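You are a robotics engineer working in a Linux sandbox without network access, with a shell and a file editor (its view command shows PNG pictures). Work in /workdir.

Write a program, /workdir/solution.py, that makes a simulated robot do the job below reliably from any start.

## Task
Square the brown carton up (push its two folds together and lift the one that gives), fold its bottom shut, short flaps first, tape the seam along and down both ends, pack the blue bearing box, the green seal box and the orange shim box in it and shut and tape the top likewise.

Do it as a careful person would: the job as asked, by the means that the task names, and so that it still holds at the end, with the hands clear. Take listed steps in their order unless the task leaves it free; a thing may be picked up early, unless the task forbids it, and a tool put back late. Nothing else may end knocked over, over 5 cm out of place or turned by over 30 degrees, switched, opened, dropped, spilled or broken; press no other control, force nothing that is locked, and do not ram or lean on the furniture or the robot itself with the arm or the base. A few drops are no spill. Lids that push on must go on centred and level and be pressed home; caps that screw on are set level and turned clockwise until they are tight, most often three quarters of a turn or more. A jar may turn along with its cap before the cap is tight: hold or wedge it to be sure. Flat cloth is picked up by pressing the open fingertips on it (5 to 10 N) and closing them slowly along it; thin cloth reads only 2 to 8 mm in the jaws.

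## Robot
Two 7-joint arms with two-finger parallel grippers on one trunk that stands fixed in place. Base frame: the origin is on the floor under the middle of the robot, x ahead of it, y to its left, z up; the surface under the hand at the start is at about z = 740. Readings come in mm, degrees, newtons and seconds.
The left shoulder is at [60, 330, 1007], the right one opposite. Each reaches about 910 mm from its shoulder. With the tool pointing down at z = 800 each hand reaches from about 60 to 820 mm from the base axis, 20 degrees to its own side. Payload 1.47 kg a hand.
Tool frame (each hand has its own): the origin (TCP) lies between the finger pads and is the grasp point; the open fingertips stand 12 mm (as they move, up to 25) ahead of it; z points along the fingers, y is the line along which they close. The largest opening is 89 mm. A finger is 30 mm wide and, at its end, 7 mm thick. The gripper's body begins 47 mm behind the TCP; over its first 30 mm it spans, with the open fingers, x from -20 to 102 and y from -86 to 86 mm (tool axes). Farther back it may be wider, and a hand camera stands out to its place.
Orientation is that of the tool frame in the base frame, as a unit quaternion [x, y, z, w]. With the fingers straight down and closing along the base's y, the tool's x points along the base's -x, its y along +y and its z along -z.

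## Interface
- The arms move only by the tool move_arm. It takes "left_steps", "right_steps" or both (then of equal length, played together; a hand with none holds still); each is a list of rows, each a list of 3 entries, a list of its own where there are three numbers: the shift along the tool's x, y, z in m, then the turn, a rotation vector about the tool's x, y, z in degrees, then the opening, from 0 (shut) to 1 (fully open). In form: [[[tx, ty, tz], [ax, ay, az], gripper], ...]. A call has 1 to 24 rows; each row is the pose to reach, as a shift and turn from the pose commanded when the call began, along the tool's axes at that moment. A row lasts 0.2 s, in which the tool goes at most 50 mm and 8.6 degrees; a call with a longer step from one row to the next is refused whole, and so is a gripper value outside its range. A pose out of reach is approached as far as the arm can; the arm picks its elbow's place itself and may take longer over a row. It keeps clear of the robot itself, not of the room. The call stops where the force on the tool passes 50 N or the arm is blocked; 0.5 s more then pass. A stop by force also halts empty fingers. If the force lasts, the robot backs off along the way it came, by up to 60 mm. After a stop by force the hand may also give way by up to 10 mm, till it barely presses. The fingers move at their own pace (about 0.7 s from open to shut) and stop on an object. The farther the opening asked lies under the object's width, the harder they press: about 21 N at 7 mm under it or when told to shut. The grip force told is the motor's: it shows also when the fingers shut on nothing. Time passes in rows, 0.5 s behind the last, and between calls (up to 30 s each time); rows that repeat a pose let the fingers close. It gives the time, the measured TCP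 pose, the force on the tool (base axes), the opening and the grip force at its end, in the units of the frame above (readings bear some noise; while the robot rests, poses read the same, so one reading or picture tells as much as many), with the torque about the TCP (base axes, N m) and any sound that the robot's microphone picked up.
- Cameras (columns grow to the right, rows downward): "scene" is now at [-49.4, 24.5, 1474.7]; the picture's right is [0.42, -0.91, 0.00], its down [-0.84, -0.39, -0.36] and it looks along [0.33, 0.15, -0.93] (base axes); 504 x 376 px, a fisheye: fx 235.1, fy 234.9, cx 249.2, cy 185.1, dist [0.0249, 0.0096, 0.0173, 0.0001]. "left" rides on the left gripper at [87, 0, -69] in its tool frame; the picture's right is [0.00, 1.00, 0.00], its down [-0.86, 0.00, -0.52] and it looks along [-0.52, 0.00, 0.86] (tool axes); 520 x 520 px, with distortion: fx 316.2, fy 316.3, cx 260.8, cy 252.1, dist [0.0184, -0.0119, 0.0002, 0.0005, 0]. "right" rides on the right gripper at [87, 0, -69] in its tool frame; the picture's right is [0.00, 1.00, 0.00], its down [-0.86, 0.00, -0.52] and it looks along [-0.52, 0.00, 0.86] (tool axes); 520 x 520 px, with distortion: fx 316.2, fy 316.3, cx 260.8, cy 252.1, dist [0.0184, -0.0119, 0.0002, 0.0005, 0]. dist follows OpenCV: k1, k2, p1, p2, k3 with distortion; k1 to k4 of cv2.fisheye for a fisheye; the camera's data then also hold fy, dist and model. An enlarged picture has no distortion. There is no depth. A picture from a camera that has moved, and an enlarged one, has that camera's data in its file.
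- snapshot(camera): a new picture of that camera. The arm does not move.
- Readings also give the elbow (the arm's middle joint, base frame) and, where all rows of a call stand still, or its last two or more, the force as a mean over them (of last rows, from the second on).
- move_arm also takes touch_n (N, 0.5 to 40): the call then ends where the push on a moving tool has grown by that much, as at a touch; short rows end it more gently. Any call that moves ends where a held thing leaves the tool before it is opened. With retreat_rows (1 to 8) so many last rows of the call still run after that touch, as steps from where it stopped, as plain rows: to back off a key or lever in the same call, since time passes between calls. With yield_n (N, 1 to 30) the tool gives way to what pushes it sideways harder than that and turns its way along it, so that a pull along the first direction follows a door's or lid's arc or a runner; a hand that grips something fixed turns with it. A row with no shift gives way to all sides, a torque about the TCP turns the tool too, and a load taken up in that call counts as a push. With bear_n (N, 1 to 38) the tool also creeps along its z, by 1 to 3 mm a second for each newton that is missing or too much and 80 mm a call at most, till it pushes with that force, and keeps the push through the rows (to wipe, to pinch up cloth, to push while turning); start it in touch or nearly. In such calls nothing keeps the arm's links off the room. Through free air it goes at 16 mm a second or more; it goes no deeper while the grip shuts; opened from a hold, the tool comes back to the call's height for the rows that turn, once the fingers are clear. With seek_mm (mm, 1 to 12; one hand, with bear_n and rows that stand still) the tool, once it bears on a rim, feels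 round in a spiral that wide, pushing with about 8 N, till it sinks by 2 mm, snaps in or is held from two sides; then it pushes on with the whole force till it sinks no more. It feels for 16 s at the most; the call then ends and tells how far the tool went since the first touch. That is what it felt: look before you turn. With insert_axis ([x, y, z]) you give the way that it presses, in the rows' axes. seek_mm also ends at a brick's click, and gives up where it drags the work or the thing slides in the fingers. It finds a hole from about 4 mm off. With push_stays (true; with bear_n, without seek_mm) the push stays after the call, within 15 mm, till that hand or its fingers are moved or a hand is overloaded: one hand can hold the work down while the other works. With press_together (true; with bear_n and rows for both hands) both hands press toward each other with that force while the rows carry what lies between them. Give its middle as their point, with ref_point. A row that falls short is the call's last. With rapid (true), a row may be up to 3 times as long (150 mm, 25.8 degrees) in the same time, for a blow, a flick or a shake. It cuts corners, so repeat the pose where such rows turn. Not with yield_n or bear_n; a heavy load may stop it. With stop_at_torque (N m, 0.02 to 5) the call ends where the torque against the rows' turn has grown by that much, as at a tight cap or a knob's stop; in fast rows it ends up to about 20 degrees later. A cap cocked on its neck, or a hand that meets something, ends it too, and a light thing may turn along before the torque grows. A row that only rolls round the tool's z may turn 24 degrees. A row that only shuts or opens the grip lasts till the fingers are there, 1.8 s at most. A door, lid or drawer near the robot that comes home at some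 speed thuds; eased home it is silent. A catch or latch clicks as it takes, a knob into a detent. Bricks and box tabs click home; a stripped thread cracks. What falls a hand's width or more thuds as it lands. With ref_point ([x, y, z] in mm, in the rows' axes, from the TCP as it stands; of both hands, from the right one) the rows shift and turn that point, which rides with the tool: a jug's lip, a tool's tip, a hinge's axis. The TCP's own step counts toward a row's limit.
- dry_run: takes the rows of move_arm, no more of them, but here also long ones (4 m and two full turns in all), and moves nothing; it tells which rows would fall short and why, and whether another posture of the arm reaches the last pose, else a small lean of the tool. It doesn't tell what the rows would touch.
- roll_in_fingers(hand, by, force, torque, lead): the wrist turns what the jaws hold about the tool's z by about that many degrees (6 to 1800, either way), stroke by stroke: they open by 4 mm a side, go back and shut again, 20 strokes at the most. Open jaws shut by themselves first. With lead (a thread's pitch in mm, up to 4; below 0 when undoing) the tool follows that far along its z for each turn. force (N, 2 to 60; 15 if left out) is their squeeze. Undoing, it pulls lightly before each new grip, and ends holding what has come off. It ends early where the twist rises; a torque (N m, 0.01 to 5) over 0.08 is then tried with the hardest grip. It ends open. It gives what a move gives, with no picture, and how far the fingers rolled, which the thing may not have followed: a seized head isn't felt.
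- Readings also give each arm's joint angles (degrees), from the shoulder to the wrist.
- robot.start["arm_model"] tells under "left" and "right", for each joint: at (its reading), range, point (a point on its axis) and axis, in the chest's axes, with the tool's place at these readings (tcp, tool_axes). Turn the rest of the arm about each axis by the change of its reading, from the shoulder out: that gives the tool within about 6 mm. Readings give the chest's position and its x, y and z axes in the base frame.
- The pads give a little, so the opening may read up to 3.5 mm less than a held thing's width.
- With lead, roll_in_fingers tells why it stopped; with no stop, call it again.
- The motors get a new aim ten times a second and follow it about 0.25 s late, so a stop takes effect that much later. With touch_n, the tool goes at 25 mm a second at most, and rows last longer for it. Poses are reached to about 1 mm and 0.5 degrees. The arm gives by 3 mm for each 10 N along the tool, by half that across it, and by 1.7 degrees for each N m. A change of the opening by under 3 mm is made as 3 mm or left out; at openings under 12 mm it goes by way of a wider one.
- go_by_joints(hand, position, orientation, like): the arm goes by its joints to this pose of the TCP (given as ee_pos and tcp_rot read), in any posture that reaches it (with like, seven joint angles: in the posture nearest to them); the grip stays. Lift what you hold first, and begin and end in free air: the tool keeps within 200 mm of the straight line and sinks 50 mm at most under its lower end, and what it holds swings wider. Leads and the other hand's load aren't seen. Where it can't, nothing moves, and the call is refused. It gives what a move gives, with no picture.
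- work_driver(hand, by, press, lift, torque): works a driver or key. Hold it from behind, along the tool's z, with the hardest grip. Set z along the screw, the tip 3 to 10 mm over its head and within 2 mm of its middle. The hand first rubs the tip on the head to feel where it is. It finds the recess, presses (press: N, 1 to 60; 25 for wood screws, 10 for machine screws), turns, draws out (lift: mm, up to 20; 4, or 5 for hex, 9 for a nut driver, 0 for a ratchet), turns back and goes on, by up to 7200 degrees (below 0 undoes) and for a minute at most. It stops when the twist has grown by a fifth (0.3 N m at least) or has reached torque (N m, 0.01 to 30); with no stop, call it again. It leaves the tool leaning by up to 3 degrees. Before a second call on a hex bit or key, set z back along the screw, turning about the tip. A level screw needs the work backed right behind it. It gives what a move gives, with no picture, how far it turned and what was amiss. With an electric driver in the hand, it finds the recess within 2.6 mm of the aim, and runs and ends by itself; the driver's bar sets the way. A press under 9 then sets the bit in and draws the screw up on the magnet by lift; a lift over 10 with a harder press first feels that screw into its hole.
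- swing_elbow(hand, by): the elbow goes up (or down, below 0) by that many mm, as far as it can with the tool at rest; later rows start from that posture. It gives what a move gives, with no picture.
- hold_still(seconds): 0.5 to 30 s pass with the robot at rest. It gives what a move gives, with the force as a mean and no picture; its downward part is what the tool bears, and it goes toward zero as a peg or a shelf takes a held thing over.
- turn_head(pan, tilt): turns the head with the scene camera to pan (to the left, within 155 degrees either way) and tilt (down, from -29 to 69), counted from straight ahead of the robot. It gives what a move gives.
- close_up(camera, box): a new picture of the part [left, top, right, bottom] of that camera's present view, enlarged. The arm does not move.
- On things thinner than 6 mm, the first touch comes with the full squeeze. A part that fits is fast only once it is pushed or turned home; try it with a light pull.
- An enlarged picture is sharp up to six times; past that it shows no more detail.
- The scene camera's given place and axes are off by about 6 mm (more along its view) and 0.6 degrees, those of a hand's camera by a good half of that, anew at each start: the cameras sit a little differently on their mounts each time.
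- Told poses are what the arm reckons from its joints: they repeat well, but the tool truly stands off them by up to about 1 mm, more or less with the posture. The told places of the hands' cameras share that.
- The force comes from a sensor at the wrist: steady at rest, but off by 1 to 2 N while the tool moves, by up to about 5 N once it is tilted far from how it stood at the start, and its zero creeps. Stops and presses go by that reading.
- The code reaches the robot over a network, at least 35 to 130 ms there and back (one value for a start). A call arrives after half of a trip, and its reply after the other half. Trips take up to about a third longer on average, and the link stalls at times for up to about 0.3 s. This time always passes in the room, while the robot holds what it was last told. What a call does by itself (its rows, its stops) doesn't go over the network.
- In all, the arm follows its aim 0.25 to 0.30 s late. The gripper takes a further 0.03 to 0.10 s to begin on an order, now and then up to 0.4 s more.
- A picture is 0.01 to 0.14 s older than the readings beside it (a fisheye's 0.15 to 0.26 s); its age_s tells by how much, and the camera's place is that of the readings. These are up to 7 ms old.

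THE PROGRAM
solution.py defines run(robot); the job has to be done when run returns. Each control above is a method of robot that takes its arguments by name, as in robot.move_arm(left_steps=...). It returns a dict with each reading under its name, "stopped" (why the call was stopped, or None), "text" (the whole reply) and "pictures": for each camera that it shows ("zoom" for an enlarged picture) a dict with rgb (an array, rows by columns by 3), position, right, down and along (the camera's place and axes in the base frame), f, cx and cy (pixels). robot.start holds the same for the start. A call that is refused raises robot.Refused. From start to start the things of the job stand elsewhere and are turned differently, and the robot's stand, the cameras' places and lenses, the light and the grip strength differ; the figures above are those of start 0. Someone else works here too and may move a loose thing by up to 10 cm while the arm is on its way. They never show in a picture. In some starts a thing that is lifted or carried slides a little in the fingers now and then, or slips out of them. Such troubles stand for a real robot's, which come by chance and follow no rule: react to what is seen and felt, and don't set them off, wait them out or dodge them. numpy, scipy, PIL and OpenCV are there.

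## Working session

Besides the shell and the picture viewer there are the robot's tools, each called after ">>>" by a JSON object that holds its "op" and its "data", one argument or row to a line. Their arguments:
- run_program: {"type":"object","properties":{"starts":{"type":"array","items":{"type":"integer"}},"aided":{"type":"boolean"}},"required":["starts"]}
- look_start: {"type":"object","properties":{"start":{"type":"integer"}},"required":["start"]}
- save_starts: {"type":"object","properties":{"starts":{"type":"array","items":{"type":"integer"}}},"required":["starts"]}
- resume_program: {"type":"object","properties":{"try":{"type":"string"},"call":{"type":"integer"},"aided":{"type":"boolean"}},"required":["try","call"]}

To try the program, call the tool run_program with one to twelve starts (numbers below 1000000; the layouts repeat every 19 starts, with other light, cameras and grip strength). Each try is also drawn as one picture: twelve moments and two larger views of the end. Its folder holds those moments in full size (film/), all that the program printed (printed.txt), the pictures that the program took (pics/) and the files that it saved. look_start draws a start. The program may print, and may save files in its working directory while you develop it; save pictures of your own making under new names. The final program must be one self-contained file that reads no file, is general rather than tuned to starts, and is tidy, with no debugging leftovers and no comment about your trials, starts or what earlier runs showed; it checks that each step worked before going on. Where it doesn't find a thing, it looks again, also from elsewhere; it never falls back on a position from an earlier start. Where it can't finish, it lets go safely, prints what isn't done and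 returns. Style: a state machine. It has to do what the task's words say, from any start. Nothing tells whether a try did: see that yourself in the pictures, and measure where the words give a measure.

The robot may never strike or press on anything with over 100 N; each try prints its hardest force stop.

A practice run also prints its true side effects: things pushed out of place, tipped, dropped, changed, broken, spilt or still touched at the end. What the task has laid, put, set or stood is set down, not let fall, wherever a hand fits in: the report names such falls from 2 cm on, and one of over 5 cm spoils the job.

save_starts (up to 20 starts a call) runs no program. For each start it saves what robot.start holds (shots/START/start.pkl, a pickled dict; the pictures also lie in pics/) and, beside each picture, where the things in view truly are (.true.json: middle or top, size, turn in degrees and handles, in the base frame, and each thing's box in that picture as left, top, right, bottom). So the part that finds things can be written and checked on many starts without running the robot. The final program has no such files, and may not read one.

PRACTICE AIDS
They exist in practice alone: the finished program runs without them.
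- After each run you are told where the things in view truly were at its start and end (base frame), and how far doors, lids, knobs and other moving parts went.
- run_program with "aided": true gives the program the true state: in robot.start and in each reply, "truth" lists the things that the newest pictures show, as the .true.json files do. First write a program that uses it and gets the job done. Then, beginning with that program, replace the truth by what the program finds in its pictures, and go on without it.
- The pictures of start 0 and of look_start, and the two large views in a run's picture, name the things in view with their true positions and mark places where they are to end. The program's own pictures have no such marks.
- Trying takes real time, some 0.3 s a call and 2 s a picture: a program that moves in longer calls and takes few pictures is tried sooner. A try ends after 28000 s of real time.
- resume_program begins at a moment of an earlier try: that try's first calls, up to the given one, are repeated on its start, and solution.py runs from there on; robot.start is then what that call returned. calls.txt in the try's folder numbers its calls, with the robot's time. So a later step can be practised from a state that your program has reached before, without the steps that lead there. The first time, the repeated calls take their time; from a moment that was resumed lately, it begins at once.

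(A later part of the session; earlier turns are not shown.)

```bash
cd /workdir; cat src/a_base.py
```

```text
"""Erect the carton, tape its bottom, pack three boxes in it and tape its top.

Lengths are in mm, angles in degrees, forces in N, all in the base frame unless said otherwise.
"""
import math
from collections import Counter, namedtuple

import cv2
import numpy as np
from scipy.spatial.transform import Rotation

UP = np.array([0.0, 0.0, 1.0])
TABLE = 740.0
HANDS = ("left", "right")
SHOULDERS = {"left": (60, 330, 1007), "right": (60, -330, 1007)}
FULL_OPENING = 88.9

Pose = namedtuple("Pose", "p R grip")     # TCP, tool axes as columns, opening from 0 to 1
Place = namedtuple("Place", "x y yaw")    # of a thing on the table


class Trouble(Exception):
    """A step did not work; it may be tried again."""


class NotSeen(Trouble):
    """A search did not find a thing."""


class Redirect(Exception):
    """The carton is seen at another stage of the job; the argument is the state that goes on from there."""


# ---------------------------------------------------------------- geometry

def sin(angle):
    return math.sin(math.radians(angle))


def cos(angle):
    return math.cos(math.radians(angle))


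def wrap(angle, period=360):
    return (angle + period / 2) % period - period / 2


def unit(v):
    return np.asarray(v, float) / np.linalg.norm(v)


def heading(yaw):
    return np.array([cos(yaw), sin(yaw), 0.0])


def at(place, z):
    return np.array([place.x, place.y, z], float)


def apart(a, b):
    return math.hypot(a[0] - b[0], a[1] - b[1])


def near(a, b, mm, degrees):
    return apart(a, b) < mm and abs(wrap(a.yaw - b.yaw)) < degrees


def between(a, b, f):
    return Place(a.x + (b.x - a.x) * f, a.y + (b.y - a.y) * f, a.yaw + wrap(b.yaw - a.yaw) * f)


def rotation(axis, angle):
    return Rotation.from_rotvec(unit(axis) * angle, degrees=True).as_matrix()


def turn_between(first, second):
    """Rotation vector from one orientation to another, in the first one's axes."""
    return Rotation.from_matrix(first.T @ second).as_rotvec(degrees=True)


def axes(z, x):
    """Tool axes with the fingers along z and the camera toward x."""
    z = unit(z)
    x = unit(x - z * (x @ z))
    return np.column_stack([x, np.cross(z, x), z])


def leaning(toward, angle):
    """Tool axes with the fingers pointing down and by `angle` toward a level direction, the camera behind."""
    return axes(toward * sin(angle) - UP * cos(angle), -toward)


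def raised(pose, by):
    return pose._replace(p=pose.p + UP * by)


def backed(pose, by):
    return pose._replace(p=pose.p - pose.R[:, 2] * by)


def tip_reach(grip):
    """How far the fingertips stand ahead of the TCP; they swing on links of 55 mm."""
    return math.sqrt(55 ** 2 - (grip * FULL_OPENING / 2 - 8.2) ** 2) - 30.1


def tips_at(point, R, grip):
    return Pose(point - R[:, 2] * tip_reach(grip), R, grip)


def edge_at(point, R, grip):
    """The pose with the fingertips' leading edge (away from the camera) at a point."""
    return tips_at(point + R[:, 0] * 15, R, grip)


def tips_on(point, normal, R, grip, gap=0.0):
    """The pose whose fingertips just touch a plane (or stand `gap` off it), their middle over a point."""
    reach = 13.5 * abs(normal @ R[:, 0]) + (grip * FULL_OPENING / 2 + 5) * abs(normal @ R[:, 1])
    return tips_at(point + normal * (gap + reach), R, grip)


def subdivide(starts, paths, step, turn):
    """Cuts paths that are played together into rows of at most `step` mm and `turn` degrees."""
    rows = [[] for _ in paths]
    for i in range(max(len(path) for path in paths)):
        goals = [path[min(i, len(path) - 1)] for path in paths]
        turns = [turn_between(a.R, b.R) for a, b in zip(starts, goals)]
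        count = math.ceil(max(1, max(np.linalg.norm(b.p - a.p) for a, b in zip(starts, goals)) / step,
                              max(np.linalg.norm(t) for t in turns) / turn))
        for out, a, b, t in zip(rows, starts, goals, turns):
            for f in np.linspace(0, 1, count + 1)[1:]:
                R = a.R @ Rotation.from_rotvec(t * f, degrees=True).as_matrix()
                out.append(Pose(a.p + (b.p - a.p) * f, R, b.grip))
        starts = goals
    return rows


# ---------------------------------------------------------------- arm model

class Arm:
    """Kinematics of one arm, to foresee its posture along a path."""

    ELBOW_LIMIT = 403.0     # nothing keeps the left elbow off the wall beside it, so it stays within this y
    PLAIN = np.array([0.0, -17, 0, 105, 0, 88, 0])      # the hand high before its shoulder, pointing down

    def __init__(self, start, hand):
        model = start["arm_model"][hand]
        chest, origin = np.array(start["chest axes"], float).T, np.array(start["chest position"], float)
        self.side = 1 if hand == "left" else -1
        self.zero = np.array(model["at"], float)
        self.low, self.high = np.array(model["range"], float).T
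        self.points = np.array(model["point"], float) @ chest.T + origin
        self.axes = np.array([unit(a) for a in model["axis"]]) @ chest.T
        self.tcp = chest @ np.array(model["tcp"], float) + origin
        self.tool = Rotation.from_matrix(chest @ np.array(model["tool_axes"], float).T).as_matrix()

    def forward(self, q):
        """TCP, tool axes, and each joint's point and axis."""
        turns = Rotation.from_rotvec(self.axes * np.radians(q - self.zero)[:, None]).as_matrix()
        R, t, points, spins = np.eye(3), np.zeros(3), np.zeros((7, 3)), np.zeros((7, 3))
        for i in range(7):
            points[i], spins[i] = R @ self.points[i] + t, R @ self.axes[i]
            R = R @ turns[i]
            t = points[i] - R @ self.points[i]
        return R @ self.tcp + t, R @ self.tool, points, spins

    def solve(self, pose, q, rounds=12, elbow_y=None):
        """Joint angles for a pose by the least joint motion, as the arm does it, or None."""
        for _ in range(rounds):
            p, R, points, spins = self.forward(q)
            error = np.r_[(pose.p - p) / 200, Rotation.from_matrix(pose.R @ R.T).as_rotvec()]
            J = np.vstack([np.cross(spins, p - points).T / 200, spins.T])
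            if elbow_y is not None:
                error = np.r_[error, (elbow_y - points[3, 1]) / 400]
                J = np.vstack([J, np.r_[np.cross(spins[:3], points[3] - points[:3])[:, 1] / 400, np.zeros(4)]])
            if np.abs(error).max() < 3e-3:
                return q
            change = J.T @ np.linalg.solve(J @ J.T + 1e-3 * np.eye(len(J)), error)
            q = np.clip(q + np.degrees(change * min(1, 0.4 / np.abs(change).max())), self.low, self.high)
        return None

    def elbow_out(self, q):
        _, _, points, spins = self.forward(q)
        return points[3, 1] + 65 * spins[3, 1]

    def strain(self, q, elbow_limit):
        """Zero for a posture that is short of a stretch and clear of the joints' ends, the wall and the table."""
        margin = np.minimum(q - self.low, self.high - q).min()
        wall = max(0, self.elbow_out(q) - elbow_limit) if self.side > 0 else 0
        return 4 * (max(0, 7 - margin) + max(0, 46 - q[3]) + wall) + max(0, 1030 - self.forward(q)[2][3, 2])

    def sag(self, q, goal, start):
        """How far the tool hangs too low on a way by the joints; the leaflet stands tall at the table's back."""
        p, first = self.forward(q)[0], self.forward(start)[0]
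        floor = 1040 if p[0] > max(goal.p[0], first[0], 620) + 20 else min(goal.p[2], first[2], 980) - 15
        return max(0, floor - p[2])

    def foresee(self, q, path):
        """The worst strain along a path of poses, from the joint angles q on."""
        limit = max(self.ELBOW_LIMIT, self.elbow_out(q) + 0.5)
        worst = 0.0
        for pose in subdivide([Pose(*self.forward(q)[:2], 0)], [path], 30, 7)[0]:
            q = self.solve(pose, q)
            if q is None:
                return math.inf
            worst = max(worst, self.strain(q, limit))
        return worst

    def best_posture(self, now, path):
        """(strain, joint angles) of the elbow-up posture at path[0] that suits the way there and the rest best."""
        shoulder = self.points[0]
        wrist = path[0].p - path[0].R[:, 2] * 200 - shoulder
        bearing = -self.side * math.degrees(math.atan2(wrist[1], wrist[0]))
        limit = max(self.ELBOW_LIMIT, self.elbow_out(now) + 0.5)
        best = (math.inf, math.inf, None)
        for roll in (-110, 0, 110):
            plain = self.solve(path[0], np.array([bearing, 10, 0, 100, 0, 70, roll], float), 40)
            if plain is None or plain[5] < 0:
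                continue
            elbow = self.forward(plain)[2][3, 1]
            for inward in (0, 30, 60, 100, -40):
                q = self.solve(path[0], plain, 40, elbow - self.side * inward)
                if q is None:
                    continue
                way = [now + (q - now) * f for f in np.linspace(0.1, 1, 10)]
                strain = max(self.strain(part, limit) + self.sag(part, path[0], now) for part in way)
                strain = max(strain, self.strain(q, self.ELBOW_LIMIT))
                cost = 0.03 * abs(q[2]) + 0.01 * abs(q[6] - now[6])
                if strain + cost < best[0]:
                    strain = max(strain, self.foresee(q, path))
                    if strain + cost < best[0]:
                        best = (strain + cost, strain, q)
        return best[1:]


# ---------------------------------------------------------------- motion

class Body:
    """The robot's controls, in terms of poses in the base frame."""

    def __init__(self, robot):
        self.robot = robot
        self.reply = robot.start
        self.arms = {hand: Arm(robot.start, hand) for hand in HANDS}
        self.pose = {hand: self.measured(hand)._replace(grip=self.width(hand) / FULL_OPENING) for hand in HANDS}
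        self.holds = dict.fromkeys(HANDS, False)
        self.heard = ""

    def call(self, name, **arguments):
        try:
            reply = getattr(self.robot, name)(**arguments)
        except self.robot.Refused as refusal:
            raise Trouble(f"{name} was refused: {refusal}") from None
        if "left_ee_pos" in reply:
            self.reply = reply
        self.heard += str(reply.get("heard") or "")
        return reply

    def measured(self, hand):
        return Pose(np.array(self.reply[hand + "_ee_pos"], float),
                    Rotation.from_quat(self.reply[hand + "_tcp_rot"]).as_matrix(), None)

    def joints(self, hand):
        return np.array(self.reply[hand + "_joint angles"], float)

    def force(self, hand):
        return np.array(self.reply[hand + "_wrist_force"], float)

    def width(self, hand):
        return min(FULL_OPENING, self.reply[hand + "_width"])

    def settle(self, *hands):
        """Takes the measured pose as the commanded one."""
        for hand in hands:
            self.pose[hand] = self.measured(hand)._replace(grip=self.pose[hand].grip)

    def move(self, step=45, turn=8, dwell=0, touch=None, **paths):
        """Plays lists of poses (left=..., right=...) together; True if it ended at a touch of `touch` N."""
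        hands = list(paths)
        rows = subdivide([self.pose[hand] for hand in hands], list(paths.values()), step, turn)
        rows = {hand: poses + poses[-1:] * dwell for hand, poses in zip(hands, rows)}
        while rows[hands[0]]:
            left = len(rows[hands[0]])
            count = math.ceil(left / math.ceil(left / 24))
            arguments = {} if touch is None else {"touch_n": touch}
            for hand in hands:
                base = self.pose[hand]
                arguments[hand + "_steps"] = [
                    [(base.R.T @ (row.p - base.p) / 1000).tolist(), turn_between(base.R, row.R).tolist(),
                     float(row.grip)] for row in rows[hand][:count]]
            reply = self.call("move_arm", **arguments)
            for hand in hands:
                self.pose[hand] = rows[hand][count - 1]
            why = reply["stopped"]
            if why or "out of reach" in reply["text"]:
                self.settle(*hands)
                if not why:
                    raise Trouble("a pose was out of reach")
                if touch is not None and "as was asked" in why:
                    return True
                if "left the tool" not in why:
                    raise Trouble(why)
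                self.check_holds()
                for idle in set(HANDS) - set(hands):
                    self.renew_push(idle)
                count = max(1, min(range(count), key=lambda i: sum(self.off(hand, rows[hand][i]) for hand in hands)))
            rows = {hand: poses[count:] for hand, poses in rows.items()}
        self.check_holds()
        return False

    def renew_push(self, hand):
        """A stop leaves both hands where they are measured, and so takes a resting hand's push away."""
        aim = self.pose[hand]
        self.settle(hand)
        if np.linalg.norm(aim.p - self.pose[hand].p) > 1.5:
            self.move(**{hand: [aim]}, dwell=1)

    def both(self, pairs, **options):
        return self.move(left=[pair[0] for pair in pairs], right=[pair[1] for pair in pairs], **options)

    def approach(self, **paths):
        """Moves through air that ought to be free, slowly enough to stop at a touch."""
        if self.move(**paths, step=15, touch=8):
            raise Trouble("a hand met something on its way")

    def approach_both(self, pairs):
        self.approach(left=[pair[0] for pair in pairs], right=[pair[1] for pair in pairs])

    def off(self, hand, pose):
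        now = self.pose[hand]
        return np.linalg.norm(pose.p - now.p) + 3 * np.linalg.norm(turn_between(now.R, pose.R))

    def check_holds(self):
        for hand in HANDS:
            if self.holds[hand] and self.width(hand) < self.holds[hand] - 5:
                self.holds[hand] = False
                raise Trouble(f"what the {hand} hand held has slipped out")

    def set_grip(self, hand, grip):
        self.move(**{hand: [self.pose[hand]._replace(grip=grip)]}, dwell=3)

    def go_by_joints(self, hand, posture, pose=None, splits=2):
        """Goes to a posture, or to a pose in about that posture.  A way that is refused is tried in halves."""
        p, R = (pose or self.arms[hand].forward(posture))[:2]
        try:
            reply = self.call("go_by_joints", hand=hand, position=p.tolist(), like=posture.tolist(),
                              orientation=Rotation.from_matrix(R).as_quat().tolist())
        except Trouble:
            if not splits:
                raise
            self.go_by_joints(hand, (self.joints(hand) + posture) / 2, None, splits - 1)
            return self.go_by_joints(hand, posture, pose, splits - 1)
        self.settle(hand)
        if reply["stopped"]:
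            raise Trouble(reply["stopped"])
        self.check_holds()

    def swivel(self, hand, posture):
        """Brings the elbow round to where it is in a posture, with the tool at rest."""
        if abs(self.joints(hand)[2] - posture[2]) > 12:
            self.go_by_joints(hand, posture, self.pose[hand])

    def unwind(self, hand):
        """Gets out of any posture: the arm goes up first, then the wrist turns the fingers down."""
        self.go_by_joints(hand, np.r_[Arm.PLAIN[:4], self.joints(hand)[4:]])
        self.go_by_joints(hand, Arm.PLAIN)

    def plan(self, hand, path):
        """(strain, posture to take first or None) for following a path of poses."""
        arm, now = self.arms[hand], self.joints(hand)
        direct = arm.foresee(now, path)
        awkward = now[5] < 0 or abs(now[2]) > 50 or arm.strain(now, Arm.ELBOW_LIMIT) > 0
        if direct > 0 or awkward or np.linalg.norm(turn_between(self.pose[hand].R, path[0].R)) > 120:
            strain, posture = arm.best_posture(now, path)
            if strain <= direct + 5:
                return strain, posture
        return direct, None

    def prepare(self, **paths):
        """Takes each hand through free air to its path's first pose, in a posture that can follow the rest."""
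        for hand, path in paths.items():
            strain, posture = self.plan(hand, path)
            if strain > 40 and np.abs(self.joints(hand) - Arm.PLAIN).max() > 10:
                self.unwind(hand)
                strain, posture = self.plan(hand, path)
            if strain > 40:
                raise Trouble(f"the {hand} arm has no posture for the way")
            if posture is not None:
                self.go_by_joints(hand, posture, path[0])
        far = {hand: path[:1] for hand, path in paths.items()
               if self.off(hand, path[0]) > 3 or abs(path[0].grip - self.pose[hand].grip) > 0.01}
        if far:
            self.move(**far, dwell=1)
            self.settle(*far)

    def prepare_both(self, pairs):
        self.prepare(left=[pair[0] for pair in pairs], right=[pair[1] for pair in pairs])
```

```bash
cd /workdir; cat src/d_poses.py
```

```text
# ---------------------------------------------------------------- poses of the hands

PARK = (Pose(np.array([440.0, 250.0, 1120.0]), axes(-UP, heading(0)), 1),
        Pose(np.array([430.0, -400.0, 1150.0]), axes(-UP, heading(0)), 1))
HINGE = {"bottom": TABLE + FLAP + WALL, "top": TABLE + WALL + 2}     # of the upper flaps, while that side is up
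FRONT_TO_MIDDLE = 75.0      # along the flat carton, from the wall that stays on the table to its middle


def drawn_in(hand, pose):
    """A pose, drawn level toward the shoulder where the arm would not reach it."""
    out = (backed(pose, 200).p - SHOULDERS[hand]) * (1, 1, 0)
    return pose._replace(p=pose.p - unit(out) * max(0, np.linalg.norm(out) - 640))


def overhead(x, y, z):
    """The hand's camera looks straight down at a point."""
    return Pose(np.array([x - 40.0, y, z]), leaning(heading(180), -31), 1)


def at_ends(place, reach, z):
    """Both hands stand off the carton's ends and look at it."""
    u = heading(place.yaw)
    return [drawn_in(hand, Pose(at(place, z) - d * reach, leaning(d, 20), 1)) for hand, d in zip(HANDS, (u, -u))]


def pressing(place, z):
    """Both hands' fingertips on the flat carton, on a line through its middle."""
    u = heading(place.yaw)
    return [tips_on(at(place, z) - d * 95, UP, leaning(d, 12), 0.35) for d in (u, -u)]


def squaring(place, opened, squeeze, rocked=0):
    """The fingertips on the two folds while the walls are opened, and the whole carton rocked, by these angles."""
    u, rise = heading(place.yaw), opened - rocked
    pivot = at(place, TABLE + CARD) + u * 110
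    high = np.interp(opened, [20, 70], [0, 1])
    left = pivot + 220 * (UP * sin(rocked) - u * cos(rocked)) - (1 - high) * UP * 0.9 - high * u * 3
    right = pivot + 150 * (UP * sin(rise) + u * cos(rise)) + high * (u * 3 - UP * 6)
    return [edge_at(left + u * squeeze, leaning(u, max(6, rise - 62)), 0.55),
            edge_at(right - u * squeeze, leaning(-u, 6), 0.55)]


def clamping(place, z, roll, squeeze, lean):
    """The open fingertips on the middles of both end walls."""
    u, up = heading(place.yaw), UP * cos(roll) + heading(place.yaw + 90) * sin(roll)
    return [edge_at(at(place, z) - d * (LENGTH / 2 - squeeze), axes(d * sin(lean) - up * cos(lean), -d), 0.8)
            for d in (u, -u)]


def on_flap(hinge, inward, angle, radius, R, grip, gap):
    """The fingertips on the outside of a flap that is folded in by an angle."""
    normal, along = UP * sin(angle) - inward * cos(angle), inward * sin(angle) + UP * cos(angle)
    return tips_on(hinge + along * radius, normal, R, grip, gap + CARD / 2)


def on_short_flaps(place, z, angle, gap=0):
    """As the flaps give, the fingertips slide down them, so that they don't lift the carton."""
    u, lean = heading(place.yaw), np.interp(angle, [0, 60, 135, 170], [25, 18, 8, 0])
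    middle, radius = at(place, z - SHORT_HINGE_DROP), np.interp(angle, [0, 60, 110], [58, 48, 50])
    return [on_flap(middle - d * (LENGTH - CARD) / 2, d, angle, radius, leaning(d, lean), 0.3, gap) for d in (u, -u)]


def on_long_flaps(place, z, angle, gap=0):
    """The hands stand on a slant to each other, with the fingertips' touching corners in line."""
    lean, radius = np.interp(angle, [0, 60], [8, 22]), np.interp(angle, [0, 20, 40, 60, 94], [66, 58, 52, 51, 56])
    return [on_flap(at(place, z) - heading(yaw) * (WIDTH - CARD) / 2 - heading(yaw + 90) * 4, heading(yaw), angle,
                    radius, leaning(heading(yaw + 45), lean), 0, gap) for yaw in (place.yaw - 90, place.yaw + 90)]


def on_seam(place, top, up, grip, along=55):
    """The left fingers astride the seam, past its middle."""
    u = heading(place.yaw)
    return tips_on(at(place, top + up) - u * along, UP, leaning(u, 25), grip)


def beside_seam(place, top, along=200, out=120, up=90):
    """The left fingers over the far long flap, clear of the gun; by default, drawn aside from the carton."""
    point = at(place, top + up) - heading(place.yaw) * along + heading(place.yaw + 90) * out
    return tips_on(point, UP, leaning(-heading(place.yaw + 110), 26), 0.5)


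def both_raised(pair, by):
    return [raised(pose, by) for pose in pair]


# ---------------------------------------------------------------- the small boxes

GRIP_DEPTH = 14.0
# In the order of packing: the box's middle and the camera's bearing in the carton's axes, and how far toward
# the camera the fingers take the box.  The hand fits into the carton only on a slant.
PACKING = {"blue": (6, 28, -52, 12), "green": (-55, -18, 39, 19), "orange": (61, -26, 135, 19)}
Grip = namedtuple("Grip", "turn offset lean")     # the camera stands `turn` degrees from the box's length


def extent(box, yaw):
    return (box.size[0] * abs(cos(yaw - box.yaw)) + box.size[1] * abs(sin(yaw - box.yaw))) / 2


def gap(a, b):
    """The room between two footprints; below zero where they overlap."""
    return max(abs((at(a, 0) - at(b, 0)) @ heading(yaw)) - extent(a, yaw) - extent(b, yaw)
               for yaw in (a.yaw, a.yaw + 90, b.yaw, b.yaw + 90))


def across(box, grip):
    return box.size[0] if grip.turn % 180 else box.size[1]


def on_box(box, grip, floor, spare=None):
    """The hand on a box that stands on `floor`: gripping it, or with so many mm to spare."""
    toward, width = heading(box.yaw + grip.turn), across(box, grip)
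    z = floor + box.size[2] - GRIP_DEPTH + 15 * abs(sin(grip.lean))
    pose = tips_at(at(box, z) + toward * grip.offset, leaning(-toward, grip.lean), width / FULL_OPENING)
    return pose._replace(grip=min(1, (width + (-8 if spare is None else spare)) / FULL_OPENING))


def finger_room(box, grip, others):
    """The least room that the open fingers have beside other things."""
    yaw = box.yaw + grip.turn
    middles = [at(box, 0) + heading(yaw) * grip.offset + heading(yaw + side) * (across(box, grip) / 2 + 10)
               for side in (90, -90)]
    return min((gap(Box(*middle[:2], yaw, (32 + abs(grip.lean), 10)), other) for middle in middles for other in others),
               default=math.inf)


def hand_room(box, grip, carton):
    """The room that the gripper's body and its camera have beside the standing carton."""
    middle = at(box, 0) + heading(box.yaw + grip.turn) * (grip.offset + 41 + 100 * sin(grip.lean))
    return gap(Box(*middle[:2], box.yaw + grip.turn, (122 + abs(grip.lean), 160)), Box(*carton, (LENGTH, WIDTH)))


def packing_places(colour, size, carton, inside):
    """(a box's planned place, or else the best of its mirror images; whether they are free).

    The camera stands toward a place's yaw.
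    """
    x, y, bearing, offset = PACKING[colour]
    boxes = [Box(*posed(np.array([[x * i, y * j, 0]]), on_table(carton))[0, :2],
                 carton.yaw + j * (bearing if i > 0 else 180 - bearing), size) for j in (1, -1) for i in (1, -1)]
    rooms = [min([0, finger_room(box, Grip(0, offset, 0), inside) + 5] + [gap(box, other) + 1 for other in inside])
             for box in boxes]
    best = [box for box, room in zip(boxes, rooms) if room == max(rooms)]
    return best[:1] if rooms[0] == 0 else best, max(rooms) == 0


def above(pose, z):
    """The left hand at a height over a pose."""
    return drawn_in("left", raised(pose, z - pose.p[2]))


def drag_path(flat, goal):
    """Places on the flat carton's way; its far corner never swings out toward the leaflet."""
    def depth(place):
        return extent(Box(*place, (FLAT_LENGTH, FLAT_WIDTH)), 0)
    shares = np.linspace(0, 1, 7)
    return [place._replace(x=place.x + depth(flat) * (1 - f) + depth(goal) * f - depth(place))
            for f, place in zip(shares, [between(flat, goal, f) for f in shares])]


# ---------------------------------------------------------------- the tape gun

GUN_STAND = Gun(590.0, -482.0, 60.0, HUB_UP)        # where it lies between uses
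FREE_SPOT = (560.0, -480.0)                         # where there is room to right it after a fall
GUN_READY = (-190, 60, -35)                         # where its roller waits before the seam: along, up, tilt
READY_POSTURE = np.array([-4.0, 25, -20, 117, -62, -70, 74])    # from this one the elbow stays up all along the seam
LEG = 48.0                                  # how far the tape runs down each end
GUN_GRIP = np.array([0.0, 4.0, 7.0])        # the handle in the jaws: along x, along z, pitch
ROLLER_TO_GRIP = np.array([-183.0, -33.0, 0.0])     # toward the nose, away from the roll, along the roller


def on_gun(place, tilt=0):
    """The hand on the gun's handle, the camera over its tail; tilted, the gun stands on the rim of its roll."""
    nose = heading(place.yaw)
    turn = rotation(nose, -tilt)
    handle = posed(np.array([[-42.0, HANDLE_Y, max(GUN_MIDDLE * cos(tilt), 24 * cos(tilt) + 82 * sin(tilt))]]),
                   on_table(place))[0]
    return Pose(handle + turn @ UP * GUN_GRIP[1], turn @ leaning(nose, GUN_GRIP[2]), 0)


def gun_point(gun, x, y):
    """Where a point of the gun's middle plane is."""
    return posed(resting(np.array([[x, y, GUN_MIDDLE]]), gun.rest), on_table(gun))[0]


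def on_handle(gun, side):
    """The hand upright on the handle, the camera toward the nose (side 1) or the tail (side -1)."""
    point = gun_point(gun, gun.rest.grip, HANDLE_Y)
    point[2] = max(point[2], TABLE + 27) + GUN_GRIP[1]
    return Pose(point, axes(-UP, heading(gun.yaw) * side), 0)


def reaching(pose):
    """A pose of the right hand, leant outward as far as the arm's reach calls for."""
    out = pose.p - SHOULDERS["right"]
    for angle in range(0, 36, 3):
        R = rotation(np.cross(out, UP), angle) @ pose.R
        if np.linalg.norm(out - R[:, 2] * 200) < 660:
            break
    return Pose(pose.p + UP * 0.3 * angle, R, pose.grip)


def sliding(start, goal, side):
    """The hand's way with the gun along the table: first off, then round."""
    return [reaching(on_handle(Gun(*between(start, goal, f)[:2], between(start, goal, f * f).yaw, start.rest), side))
            for f in np.linspace(0, 1, 5)]


def tipping(gun, side, turn):
    """The hand's way with a gun that stands on edge: to a free place, turning it there, and over till it falls."""
    goal = Gun(*FREE_SPOT, gun.yaw + turn, gun.rest)
    way, sense = sliding(gun, goal, side), -np.sign(gun.rest.roll)
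    edge = at(goal, TABLE) - heading(goal.yaw + 90) * sense * 24
    turns = [rotation(heading(goal.yaw), sense * angle) for angle in (15, 30, 42)]
    return way + [Pose(edge + R @ (way[-1].p - edge), R @ way[-1].R, 0) for R in turns]


def turning_over(gun, side):
    """The hand's way with a gun that lies hub down.  Lifted by its tail, it swings in the jaws till it hangs;
    it is then swung a little further, set on its nose and lowered onto its other side."""
    grip, end = on_handle(gun, side), Gun(*FREE_SPOT, GUN_STAND.yaw, HUB_UP._replace(grip=HUB_DOWN.grip))
    last, nose = on_handle(end, -side), heading(end.yaw)
    way = [reaching(grip), drawn_in("right", raised(grip, 260))]
    for f in np.linspace(0.25, 1, 4):
        turn = rotation(UP, wrap(end.yaw + 180 - gun.yaw) * f)
        way.append(Pose(way[1].p * (1 - f) + (last.p + nose * 250 + UP * 260) * f, turn @ grip.R, 0))
    for ahead, up, lean in ((350, 258, 50), (135, 207, 50), (85, 180, 40), (40, 130, 27), (10, 68, 14), (0, 0, 0)):
        way.append(Pose(last.p + nose * ahead + UP * up, rotation(np.cross(nose, UP), lean) @ last.R, 0))
    return way


def gun_ways(gun, goal):
    """The ways on which the hand can bring the gun nearer to lying hub up at a place."""
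    sides = (-1, 1) if wrap(gun.yaw - GUN_STAND.yaw) > 45 else (1, -1)      # the first spares the wrist
    if gun.rest == HUB_UP:
        return [sliding(gun, goal, side) for side in sides]
    if gun.rest == HUB_DOWN:
        return [turning_over(gun, side) for side in sides]
    return [tipping(gun, side, turn) for turn in (0, -30, 30, -60, 60, -90, 90) for side in sides]


def on_roll(gun, up, drawn=0):
    """The fingertips over the gun's roll, pointing away from the free spot, and drawn toward that by some mm."""
    point = gun_point(gun, *HUB) * (1, 1, 0)
    away = unit(point - (*FREE_SPOT, 0))
    pose = tips_on(point + UP * (TABLE + 2 * GUN_MIDDLE + up) - away * drawn, UP, leaning(away, 30), 0.25)
    return reaching(pose)


def hovering(pose):
    """From high over a grip on the gun, where the camera sees it, down to that grip."""
    pose = pose._replace(grip=1)
    return [reaching(raised(pose._replace(p=pose.p + pose.R[:, 0] * 45), 210)), raised(pose, 45), pose]


def gun_lift():
    """From the gun's stand into the air.  The table bears it till its weight can no longer twist it in the jaws."""
    ahead = heading(GUN_STAND.yaw - 78)
    aloft = Pose(np.array([620.0, -440.0, 1020.0]), rotation(ahead, 80) @ axes(ahead, UP), 0)
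    return [on_gun(GUN_STAND, tilt) for tilt in (0, 10, 20, 30, 40, 50, 62)] + [aloft]


def taping(place, top, held, along, up, tilt):
    """The gun's roller at a point over the seam's line, its nose pointing down and by `tilt` backward."""
    way = -heading(place.yaw)
    nose, side = -UP * cos(tilt) - way * sin(tilt), way * cos(tilt) - UP * sin(tilt)
    gun = np.column_stack([nose, side, np.cross(nose, side)])
    tool = axes(np.array([sin(held[2]), 0, cos(held[2])]), np.array([-1.0, 0, 0]))
    return Pose(at(place, top + up) + way * along + gun @ (ROLLER_TO_GRIP - tool @ [held[0], 0, held[1]]), gun @ tool, 0)
```

```bash
cd /workdir; sed -n 1,390p src/e_job.py
```

```text
class Roller:
    """Guides the gun's roller over the seam's line.  Points are (along, up, tilt) from the middle of the top."""

    def __init__(self, body, place, top, held):
        self.body, self.place, self.top, self.held = body, place, top, held
        self.weight = body.force("right")
        self.point = GUN_READY
        self.shift = np.zeros(3)        # by how much the carton was felt to lie elsewhere

    def move(self, *points, **options):
        self.point = points[-1]
        poses = [taping(self.place, self.top, self.held, *(point + self.shift)) for point in points]
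        return self.body.move(right=poses, **options)

    def roll(self, *point, facing, least, step=5):
        """Rolls on to a point of a face that leans by `facing` from the top, and bears there with `least` N."""
        normal = UP * cos(facing) - heading(self.place.yaw) * sin(facing)
        give = 0.35 + 0.8 * sin(point[2] - facing) ** 2      # mm to the N
        for _ in range(8):
            self.move(point, step=step, turn=4, dwell=2)
            felt = (self.body.force("right") - self.weight) @ normal
            self.shift += np.array([sin(facing), cos(facing), 0]) * np.clip((felt - least - 2.5) * give, -2.5, 4)
            if felt > least:
                return
        raise Trouble("the roller does not reach the carton")

    def roll_off(self, start, up, tilt):
        """Rolls on till the roller drops over the end of the top, and takes that as the end's place."""
        for along in range(start, start + 45, 4):
            self.move((along, up, tilt), step=4, dwell=2)
            if (self.body.force("right") - self.weight)[2] < 2.5:
                self.shift[0] += along - (LENGTH / 2 + 10)
                return
        raise Trouble("the end of the carton is not felt")

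    def come_off(self):
        along, up, tilt = self.point
        self.shift[:] = 0
        self.move((math.copysign(160, along), up, min(tilt, 36)) if up < 5 else (along, 36, tilt), step=8)

    def go_back(self):
        along, _, tilt = self.point
        self.move((along, 36, tilt), *(point for point in ((100, 36, 20), (-60, 36, 5)) if point[0] < along), GUN_READY)
        self.body.swivel("right", READY_POSTURE)


# ---------------------------------------------------------------- the job

# The carton's shapes in the order of the job, each with the state that goes on from it and the side being shut.
Stage = namedtuple("Stage", "state side solids")
STAGES = [Stage("align", "bottom", FLAT), Stage("stand", "bottom", LYING),
          Stage("fold_short", "bottom", standing(HINGE["bottom"], 0, 0)),
          Stage("fold_long", "bottom", standing(HINGE["bottom"], 90, 0)),
          Stage("turn_to_gun", "bottom", standing(HINGE["bottom"], 90, 50)),
          Stage("check_tape", "bottom", standing(HINGE["bottom"], 90, 90)),
          Stage("set_on_bottom", "top", ON_ITS_SIDE),
          Stage("pack", "top", standing(HINGE["top"], 0, 0)),
          Stage("fold_long", "top", standing(HINGE["top"], 90, 0)),
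          Stage("turn_to_gun", "top", standing(HINGE["top"], 90, 50)),
          Stage("check_tape", "top", standing(HINGE["top"], 90, 90))]
ROLLS_OVER = ("stand", "check_tape", "set_on_bottom")      # from these it may also tip into the next shape by itself
# After trouble a state is begun again, unless another one is named here.
FALL_BACK = {"clear": "find_boxes", "square": "stand", "hold_flaps": "turn_to_gun", "lift_gun": "park_gun",
             "tape": "park_gun", "lay_gun_down": "park_gun", "turn_upright": "check_tape"}


class Job:
    """Each state looks, acts, checks, and returns the name of the next state."""

    def __init__(self, robot):
        self.body = Body(robot)
        self.eyes = Eyes(self.body)
        self.side = "bottom"        # the side of the carton that is being shut
        self.home = None            # where the carton is worked on
        self.flat = self.carton = self.gun = self.gun_home = None
        self.gun_lost = False       # whether it has to be searched for
        self.leaflet = None         # the footprint of what stands at the table's back
        self.boxes = {}             # those on the table
        self.packed = {}            # those seen in the carton
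        self.views = []             # the newest pictures of the carton from its two ends
        self.roller = None          # while the gun is at the carton
        self.tape_whole = False     # whether the tape was last laid in one piece
        self.way_back = []          # poses on which the hand that holds something can lay it down

    @property
    def top(self):
        return HINGE[self.side] + 2

    # ---- looking

    def search(self, name, find, x, y):
        """Looks for a thing from the head, first around a point, then from above with each hand."""
        self.lift_hands(1000 if self.carton else 900)
        self.body.prepare_both([PARK])
        for spot in ((x, y), (540, 230), (520, -90), (570, -450)):
            found = find(self.eyes.scene(*spot))
            if found:
                return found
        for hand, y in (("left", 280), ("left", 40), ("right", -200), ("right", -450)):
            self.body.prepare(**{hand: [overhead(580, y, 1080)]})
            found = find(self.eyes.hand(hand))
            self.body.prepare_both([PARK])
            if found:
                return found
        raise NotSeen(f"the {name} is nowhere to be seen")

    def box_on_table(self, view, colour):
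        carton = [Box(*self.carton, (LENGTH, WIDTH))] if self.carton else []
        return find_box(view, colour, lambda point: apart(point, self.gun) > 150
                        and all(gap(Box(*point, 0, (0, 0)), footprint) > 10 for footprint in carton))

    def search_box(self, colour):
        self.boxes[colour] = self.search(f"{colour} box", lambda view: self.box_on_table(view, colour), 540, 230)

    def see_packed(self):
        """Looks into the carton from above.  A box that isn't where it was set is first looked for on the table."""
        self.lift_hands(985)
        self.body.prepare(right=[PARK[1]], left=[overhead(self.carton.x, self.carton.y, 1000)])
        view, floor = self.eyes.hand("left", slack=2), Box(*self.carton, (LENGTH, WIDTH))
        for colour in [colour for colour in BOX_SIZES if colour not in self.boxes]:
            box = find_box(view, colour, lambda point: gap(Box(*point, 0, (0, 0)), floor) < -15, least=0.25)
            if not (box and colour in self.packed and apart(box, self.packed[colour]) < 30):
                self.packed.pop(colour, None)
                try:
                    self.search_box(colour)
                    continue
                except NotSeen:
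                    if box is None:
                        raise
            self.packed[colour] = box

    def match_carton(self, stages, place):
        """(stage, place) that fits the hands' pictures best, the first stage in doubt; or (None, None)."""
        self.views = [self.eyes.hand(hand, slack=4) for hand in HANDS]
        sights = [(view, view.mask("brown")) for view in self.views]
        around = [Place(place.x + x, place.y + y, place.yaw + turn)
                  for x in range(-100, 101, 50) for y in range(-100, 101, 50) for turn in (-25, 0, 25)]
        for starts, span, least in (([place], (24, 24, 0, 9), 0.55), (around, (30, 30, 0, 14), 0.45)):
            fits = [(stage, *best_fit(sights, stage.solids, starts, span)) for stage in stages]
            stage, found, quality = max(fits, key=lambda fit: fit[2] + 0.05 * (fit[0] is stages[0]))
            if quality > least:
                return stage, found
        return None, None

    def see_flat(self):
        for _ in range(3):
            expected = self.flat
            self.body.prepare_both([at_ends(expected._replace(yaw=-90), 200, 950)])
            self.flat = self.match_carton(STAGES[:1], expected)[1] or self.search("carton", find_flat, *expected[:2])
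            if apart(self.flat, expected) < 30:
                return self.flat
        raise Trouble("the flat carton does not stay where it is seen")

    def see_carton(self, state):
        """Where the erected carton is.  If it isn't in the shape for a state, the job goes on from the one it has."""
        i = [stage[:2] for stage in STAGES].index((state, self.side))
        stages = STAGES[i:i + 2] + STAGES[i - 1:i]
        for _ in range(3):
            expected = self.carton
            self.body.prepare_both([at_ends(expected, 213, self.top + 98)])
            stage, found = self.match_carton(stages, expected)
            self.carton = found or self.search(
                "carton", lambda view: find_erected(view, [stage.solids for stage in stages], expected), *expected[:2])
            if stage is STAGES[0]:
                self.flat, self.carton = found, None
                raise Redirect("align")
            if found and apart(found, expected) < 30:
                if stage is stages[0] or (stage is not stages[-1] and state not in ROLLS_OVER):
                    return found
                self.side = stage.side
                raise Redirect(stage.state)
        raise Trouble("the carton does not stay where it is seen")

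    def see_gun(self, way):
        """The right hand comes to hover over the gun, ready for way(gun), a list of poses from the grip on."""
        for _ in range(4):
            if self.gun_lost:
                self.gun, self.gun_lost = self.search("tape gun", find_gun, *self.gun[:2]), False
            if self.gun_home and self.gun_cramped():
                self.drag_gun()
                continue
            expected, path = self.gun, way(self.gun)
            self.body.prepare(right=hovering(path[0]) + path)
            found = find_gun(self.eyes.hand("right"), expected.rest)
            self.gun, self.gun_lost = found or expected, found is None
            if found and found.rest == expected.rest and near(found, expected, 25, 25):
                return found
        raise Trouble("the tape gun does not stay where it is seen")

    # ---- shared moves

    def lift_hands(self, z=1000):
        low = {hand: [raised(pose, z - pose.p[2])] for hand, pose in self.body.pose.items() if pose.p[2] < z - 5}
        if low:
            self.body.move(**low)

    def grasp(self, hand, pose, opening, width, name):
        """The open fingers go down round a thing, gently, and close on it."""
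        body = self.body
        body.move(**{hand: [raised(pose, 45)._replace(grip=opening)]}, step=30, dwell=1)
        if body.move(**{hand: [pose._replace(grip=opening)]}, step=5, touch=5):
            raise Trouble(f"a finger touched down beside the {name}")
        body.set_grip(hand, pose.grip)
        if not width - 5 < body.width(hand) < width + 3:
            body.set_grip(hand, min(1, (max(width, body.width(hand)) + 12) / FULL_OPENING))
            raise Trouble(f"the fingers did not close on the {name}")
        body.holds[hand], self.way_back = body.width(hand), []

    def release(self, hand, grip):
        self.body.holds[hand] = False
        self.body.set_grip(hand, grip)

    # ---- the carton

    def clamp_and_carry(self, goal, heights, turn=False, lift=6, lean=32):
        """Both hands clamp the end walls and take the carton to a place; a turn rolls it over by a quarter."""
        start, body = self.carton, self.body

        def hold(f, squeeze, up=0):
            z = heights[0] * cos(90 * f) + heights[1] * sin(90 * f) if turn else heights[0]
            return clamping(between(start, goal, f), TABLE + z + up, 90 * f - 45 if turn else 0, squeeze, lean)

        come, way = [hold(0, -50, 60), hold(0, -25)], [hold(f, 4, lift) for f in np.linspace(0, 1, 13 if turn else 7)]
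        z = max(body.pose["left"].p[2], 950)
        body.prepare_both([at_ends(start, 213, z)] + come + way + [hold(1, -55, 60), at_ends(goal, 213, z)])
        body.approach_both(come)
        body.both([hold(0, -7)], step=10)
        body.both([hold(0, 4)], step=2.5, dwell=2)
        clamped = (body.force("right") - body.force("left")) @ heading(start.yaw) > 2
        if clamped:
            body.both(way, step=12)
            body.both([hold(1, 4)], step=3, dwell=1)
            self.carton = goal
        body.both([hold(clamped, -10)], step=3)
        body.both([hold(clamped, -35), hold(clamped, -55, 60)], step=25)
        self.lift_hands(950)
        if not clamped:
            raise Trouble("the hands did not get hold of the carton")

    def carry(self, goal):
        """The hands lean clear of the flaps; less so where the right one would not reach the carton's end."""
        end = at(self.carton, 0) + heading(self.carton.yaw) * (LENGTH / 2 + 150)
        lean = np.interp(apart(end, SHOULDERS["right"]), [620, 680], [32, 14])
        self.clamp_and_carry(goal, [HINGE[self.side] - TABLE - (48 if self.side == "bottom" else 35)], lift=4, lean=lean)

    def bring_to(self, goal, mm, degrees):
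        """True if the standing carton is at a place already; else it is carried there."""
        if near(self.carton, goal, mm, degrees):
            return True
        self.carry(goal)
        return False

    def bring_to_gun(self):
        """On a slant before the robot the right arm can draw the gun over the carton."""
        return self.bring_to(Place(self.home.x, -28, -60), 10, 3)

    def fold(self, poses, angles, springs_to, seconds):
        """Pushes a pair of flaps in and holds them till their creases set.  Returns the angle that was reached."""
        place, z, body = self.carton, HINGE[self.side], self.body
        close, u = poses(place, z, 0, 20), heading(place.yaw)
        come = [[pose._replace(p=pose.p - d * 130) for pose, d in zip(close, (u, -u))], close]
        push = {angle: poses(place, z, angle) for angle in angles}
        body.prepare_both([at_ends(place, 213, z + 100)] + come + list(push.values()))
        body.approach_both(come)
        body.both(list(push.values()), step=8, touch=14)
        reached = min(angles, key=lambda angle: body.off("left", push[angle][0]))
        body.call("hold_still", seconds=seconds if reached > springs_to else 0.5)
        felt = min(np.linalg.norm(body.force(hand)) for hand in HANDS)
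        leave = [poses(place, z, angle, 3) for angle in angles[::-1] if springs_to <= angle <= reached] or [close]
        body.both(leave, step=10)
        body.both([both_raised(leave[-1], 70)], step=25)
        if felt < 1:
            raise Trouble("a flap was not felt")
        return reached

    # ---- the small boxes

    def flat_home(self):
        return self.home._replace(y=self.home.y - FRONT_TO_MIDDLE)

    def work_area(self):
        """Footprints that the carton and the low parts of the hands will cover."""
        way = drag_path(self.flat, self.flat_home()) if self.flat else []
        return [Box(self.home.x, -60, 0, (290, 440))] + [Box(*on, (FLAT_LENGTH + 30, FLAT_WIDTH + 30)) for on in way]

    def boxes_in_the_way(self):
        return [colour for colour, box in self.boxes.items() if any(gap(box, area) < 0 for area in self.work_area())]

    def free_slot(self, colour, grip):
        """The nearest place for a box that is well clear of the work and of the other boxes."""
        box, others = self.boxes[colour], [other for name, other in self.boxes.items() if name != colour]
        areas = self.work_area()
        slots = [Box(x, y, -grip.turn, box.size) for x in range(460, 651, 10) for y in range(220, 381, 10)]
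        for slot in sorted(slots, key=lambda slot: 0.5 * apart(slot, box) + apart(slot, (560, 240))):
            if all(gap(slot, other) > 28 for other in others) and all(gap(slot, area) > 12 for area in areas):
                return slot
        raise Trouble(f"there is no free place for the {colour} box")

    def box_way(self, colour, grips, onward):
        """The first grip that has room and that the arm can follow through, with its poses, or None."""
        box = self.boxes[colour]
        others = [other for name, other in self.boxes.items() if name != colour]
        others += [Box(*self.flat, (FLAT_LENGTH, FLAT_WIDTH))] if self.flat and box.size[2] < 28 else []
        for grip in sorted(grips, key=lambda grip: abs(grip.lean) - min(8, finger_room(box, grip, others))):
            if finger_room(box, grip, others) > 1 and not (self.carton and hand_room(box, grip, self.carton) < 0):
                pose = on_box(box, grip, TABLE, FULL_OPENING)
                path = [above(pose, 985), above(pose, 890), raised(pose, 45), pose] + onward(box, grip)
                path.append(above(path[-1], 985))
                if self.body.plan("left", path)[0] < 10:
                    return grip, path
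        return None

    def take_box(self, colour, grips, onward):
        """Grips a box; returns the grip, or None if none of these will do."""
        for _ in range(4):
            expected, way = self.boxes[colour], self.box_way(colour, grips(self.boxes[colour]), onward)
            if way is None:
                return None
            grip, path = way
            self.body.prepare(left=path)
            self.body.move(left=path[1:2], dwell=1)
            box = self.box_on_table(self.eyes.hand("left"), colour)
            if box is None:
                self.search_box(colour)
                continue
            period = 90 if box.size[0] == box.size[1] else 180
            box = self.boxes[colour] = box._replace(yaw=expected.yaw + wrap(box.yaw - expected.yaw, period))
            if box.size == expected.size and near(box, expected, 15, 12):
                pose = on_box(box, grip, TABLE)
                self.grasp("left", pose, on_box(box, grip, TABLE, 11).grip, across(box, grip), f"{colour} box")
                self.way_back = [above(pose, 985), pose]
                return grip
            self.body.move(left=path[:1])
        raise Trouble(f"the {colour} box does not stay where it is seen")

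    def set_down(self, pose, spare, early=12):
        """Lowers the held box till it stands, which it may do so many mm early, and lets go."""
        self.body.move(left=[raised(pose, -6)], step=5, touch=4)
        if self.body.pose["left"].p[2] > pose.p[2] + early:
            raise Trouble("the box met something on its way down")
        self.release("left", min(1, (self.body.width("left") + spare) / FULL_OPENING))

    def move_box(self, colour):
        """Sets a box on a free place; False if it can't be gripped as things lie."""
        def grips(_):
            return [Grip(turn, 0, lean) for turn in (0, 180, 90, 270) for lean in (0, 20, -20)]

        def onward(box, grip):
            end = on_box(self.free_slot(colour, grip), grip, TABLE)
            return [raised(on_box(box, grip, TABLE), 46), raised(end, 46), raised(end, 10), end]

        grip = self.take_box(colour, grips, onward)
        if grip is None:
            return False
        path, slot = onward(self.boxes[colour], grip), self.free_slot(colour, grip)
        self.body.move(left=path[:-1], step=25)
        self.boxes[colour], self.way_back = slot, [path[1], path[-1]]
        self.set_down(path[-1], 14)
        self.body.move(left=[above(self.body.pose["left"], 890)], dwell=1)
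        self.boxes[colour] = self.box_on_table(self.eyes.hand("left"), colour) or slot
        self.body.move(left=[above(self.body.pose["left"], 985)])
        return True

    def pack_box(self, colour, goal, free):
        """Sets a box at a place in the carton, or on what lies there; False if it can't be gripped for that."""
        def grips(box):
            step = 90 if box.size[0] == box.size[1] else 180
            return [Grip(turn, PACKING[colour][3], 0) for turn in range(0, 360, step)]

        def onward(box, grip):
            end = on_box(Box(goal.x, goal.y, goal.yaw - grip.turn, box.size), grip, TABLE + 2 * CARD)
            return [above(on_box(box, grip, TABLE), 965), above(end, 965), end]

        grip = self.take_box(colour, grips, onward)
        if grip is None:
            return False
        path = onward(self.boxes.pop(colour), grip)
        self.body.move(left=path[:-1], step=30, dwell=1)
        self.way_back = [path[1]] + self.way_back
        self.set_down(path[-1], 8, early=12 if free else 45)
        self.packed[colour] = goal
        self.body.move(left=[above(self.body.pose["left"], 985)], step=20)
        return True

    # ---- the tape gun

    def gun_cramped(self):
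        """Whether the gun has fallen so that its handle is too far off, or too near the carton or the leaflet."""
```

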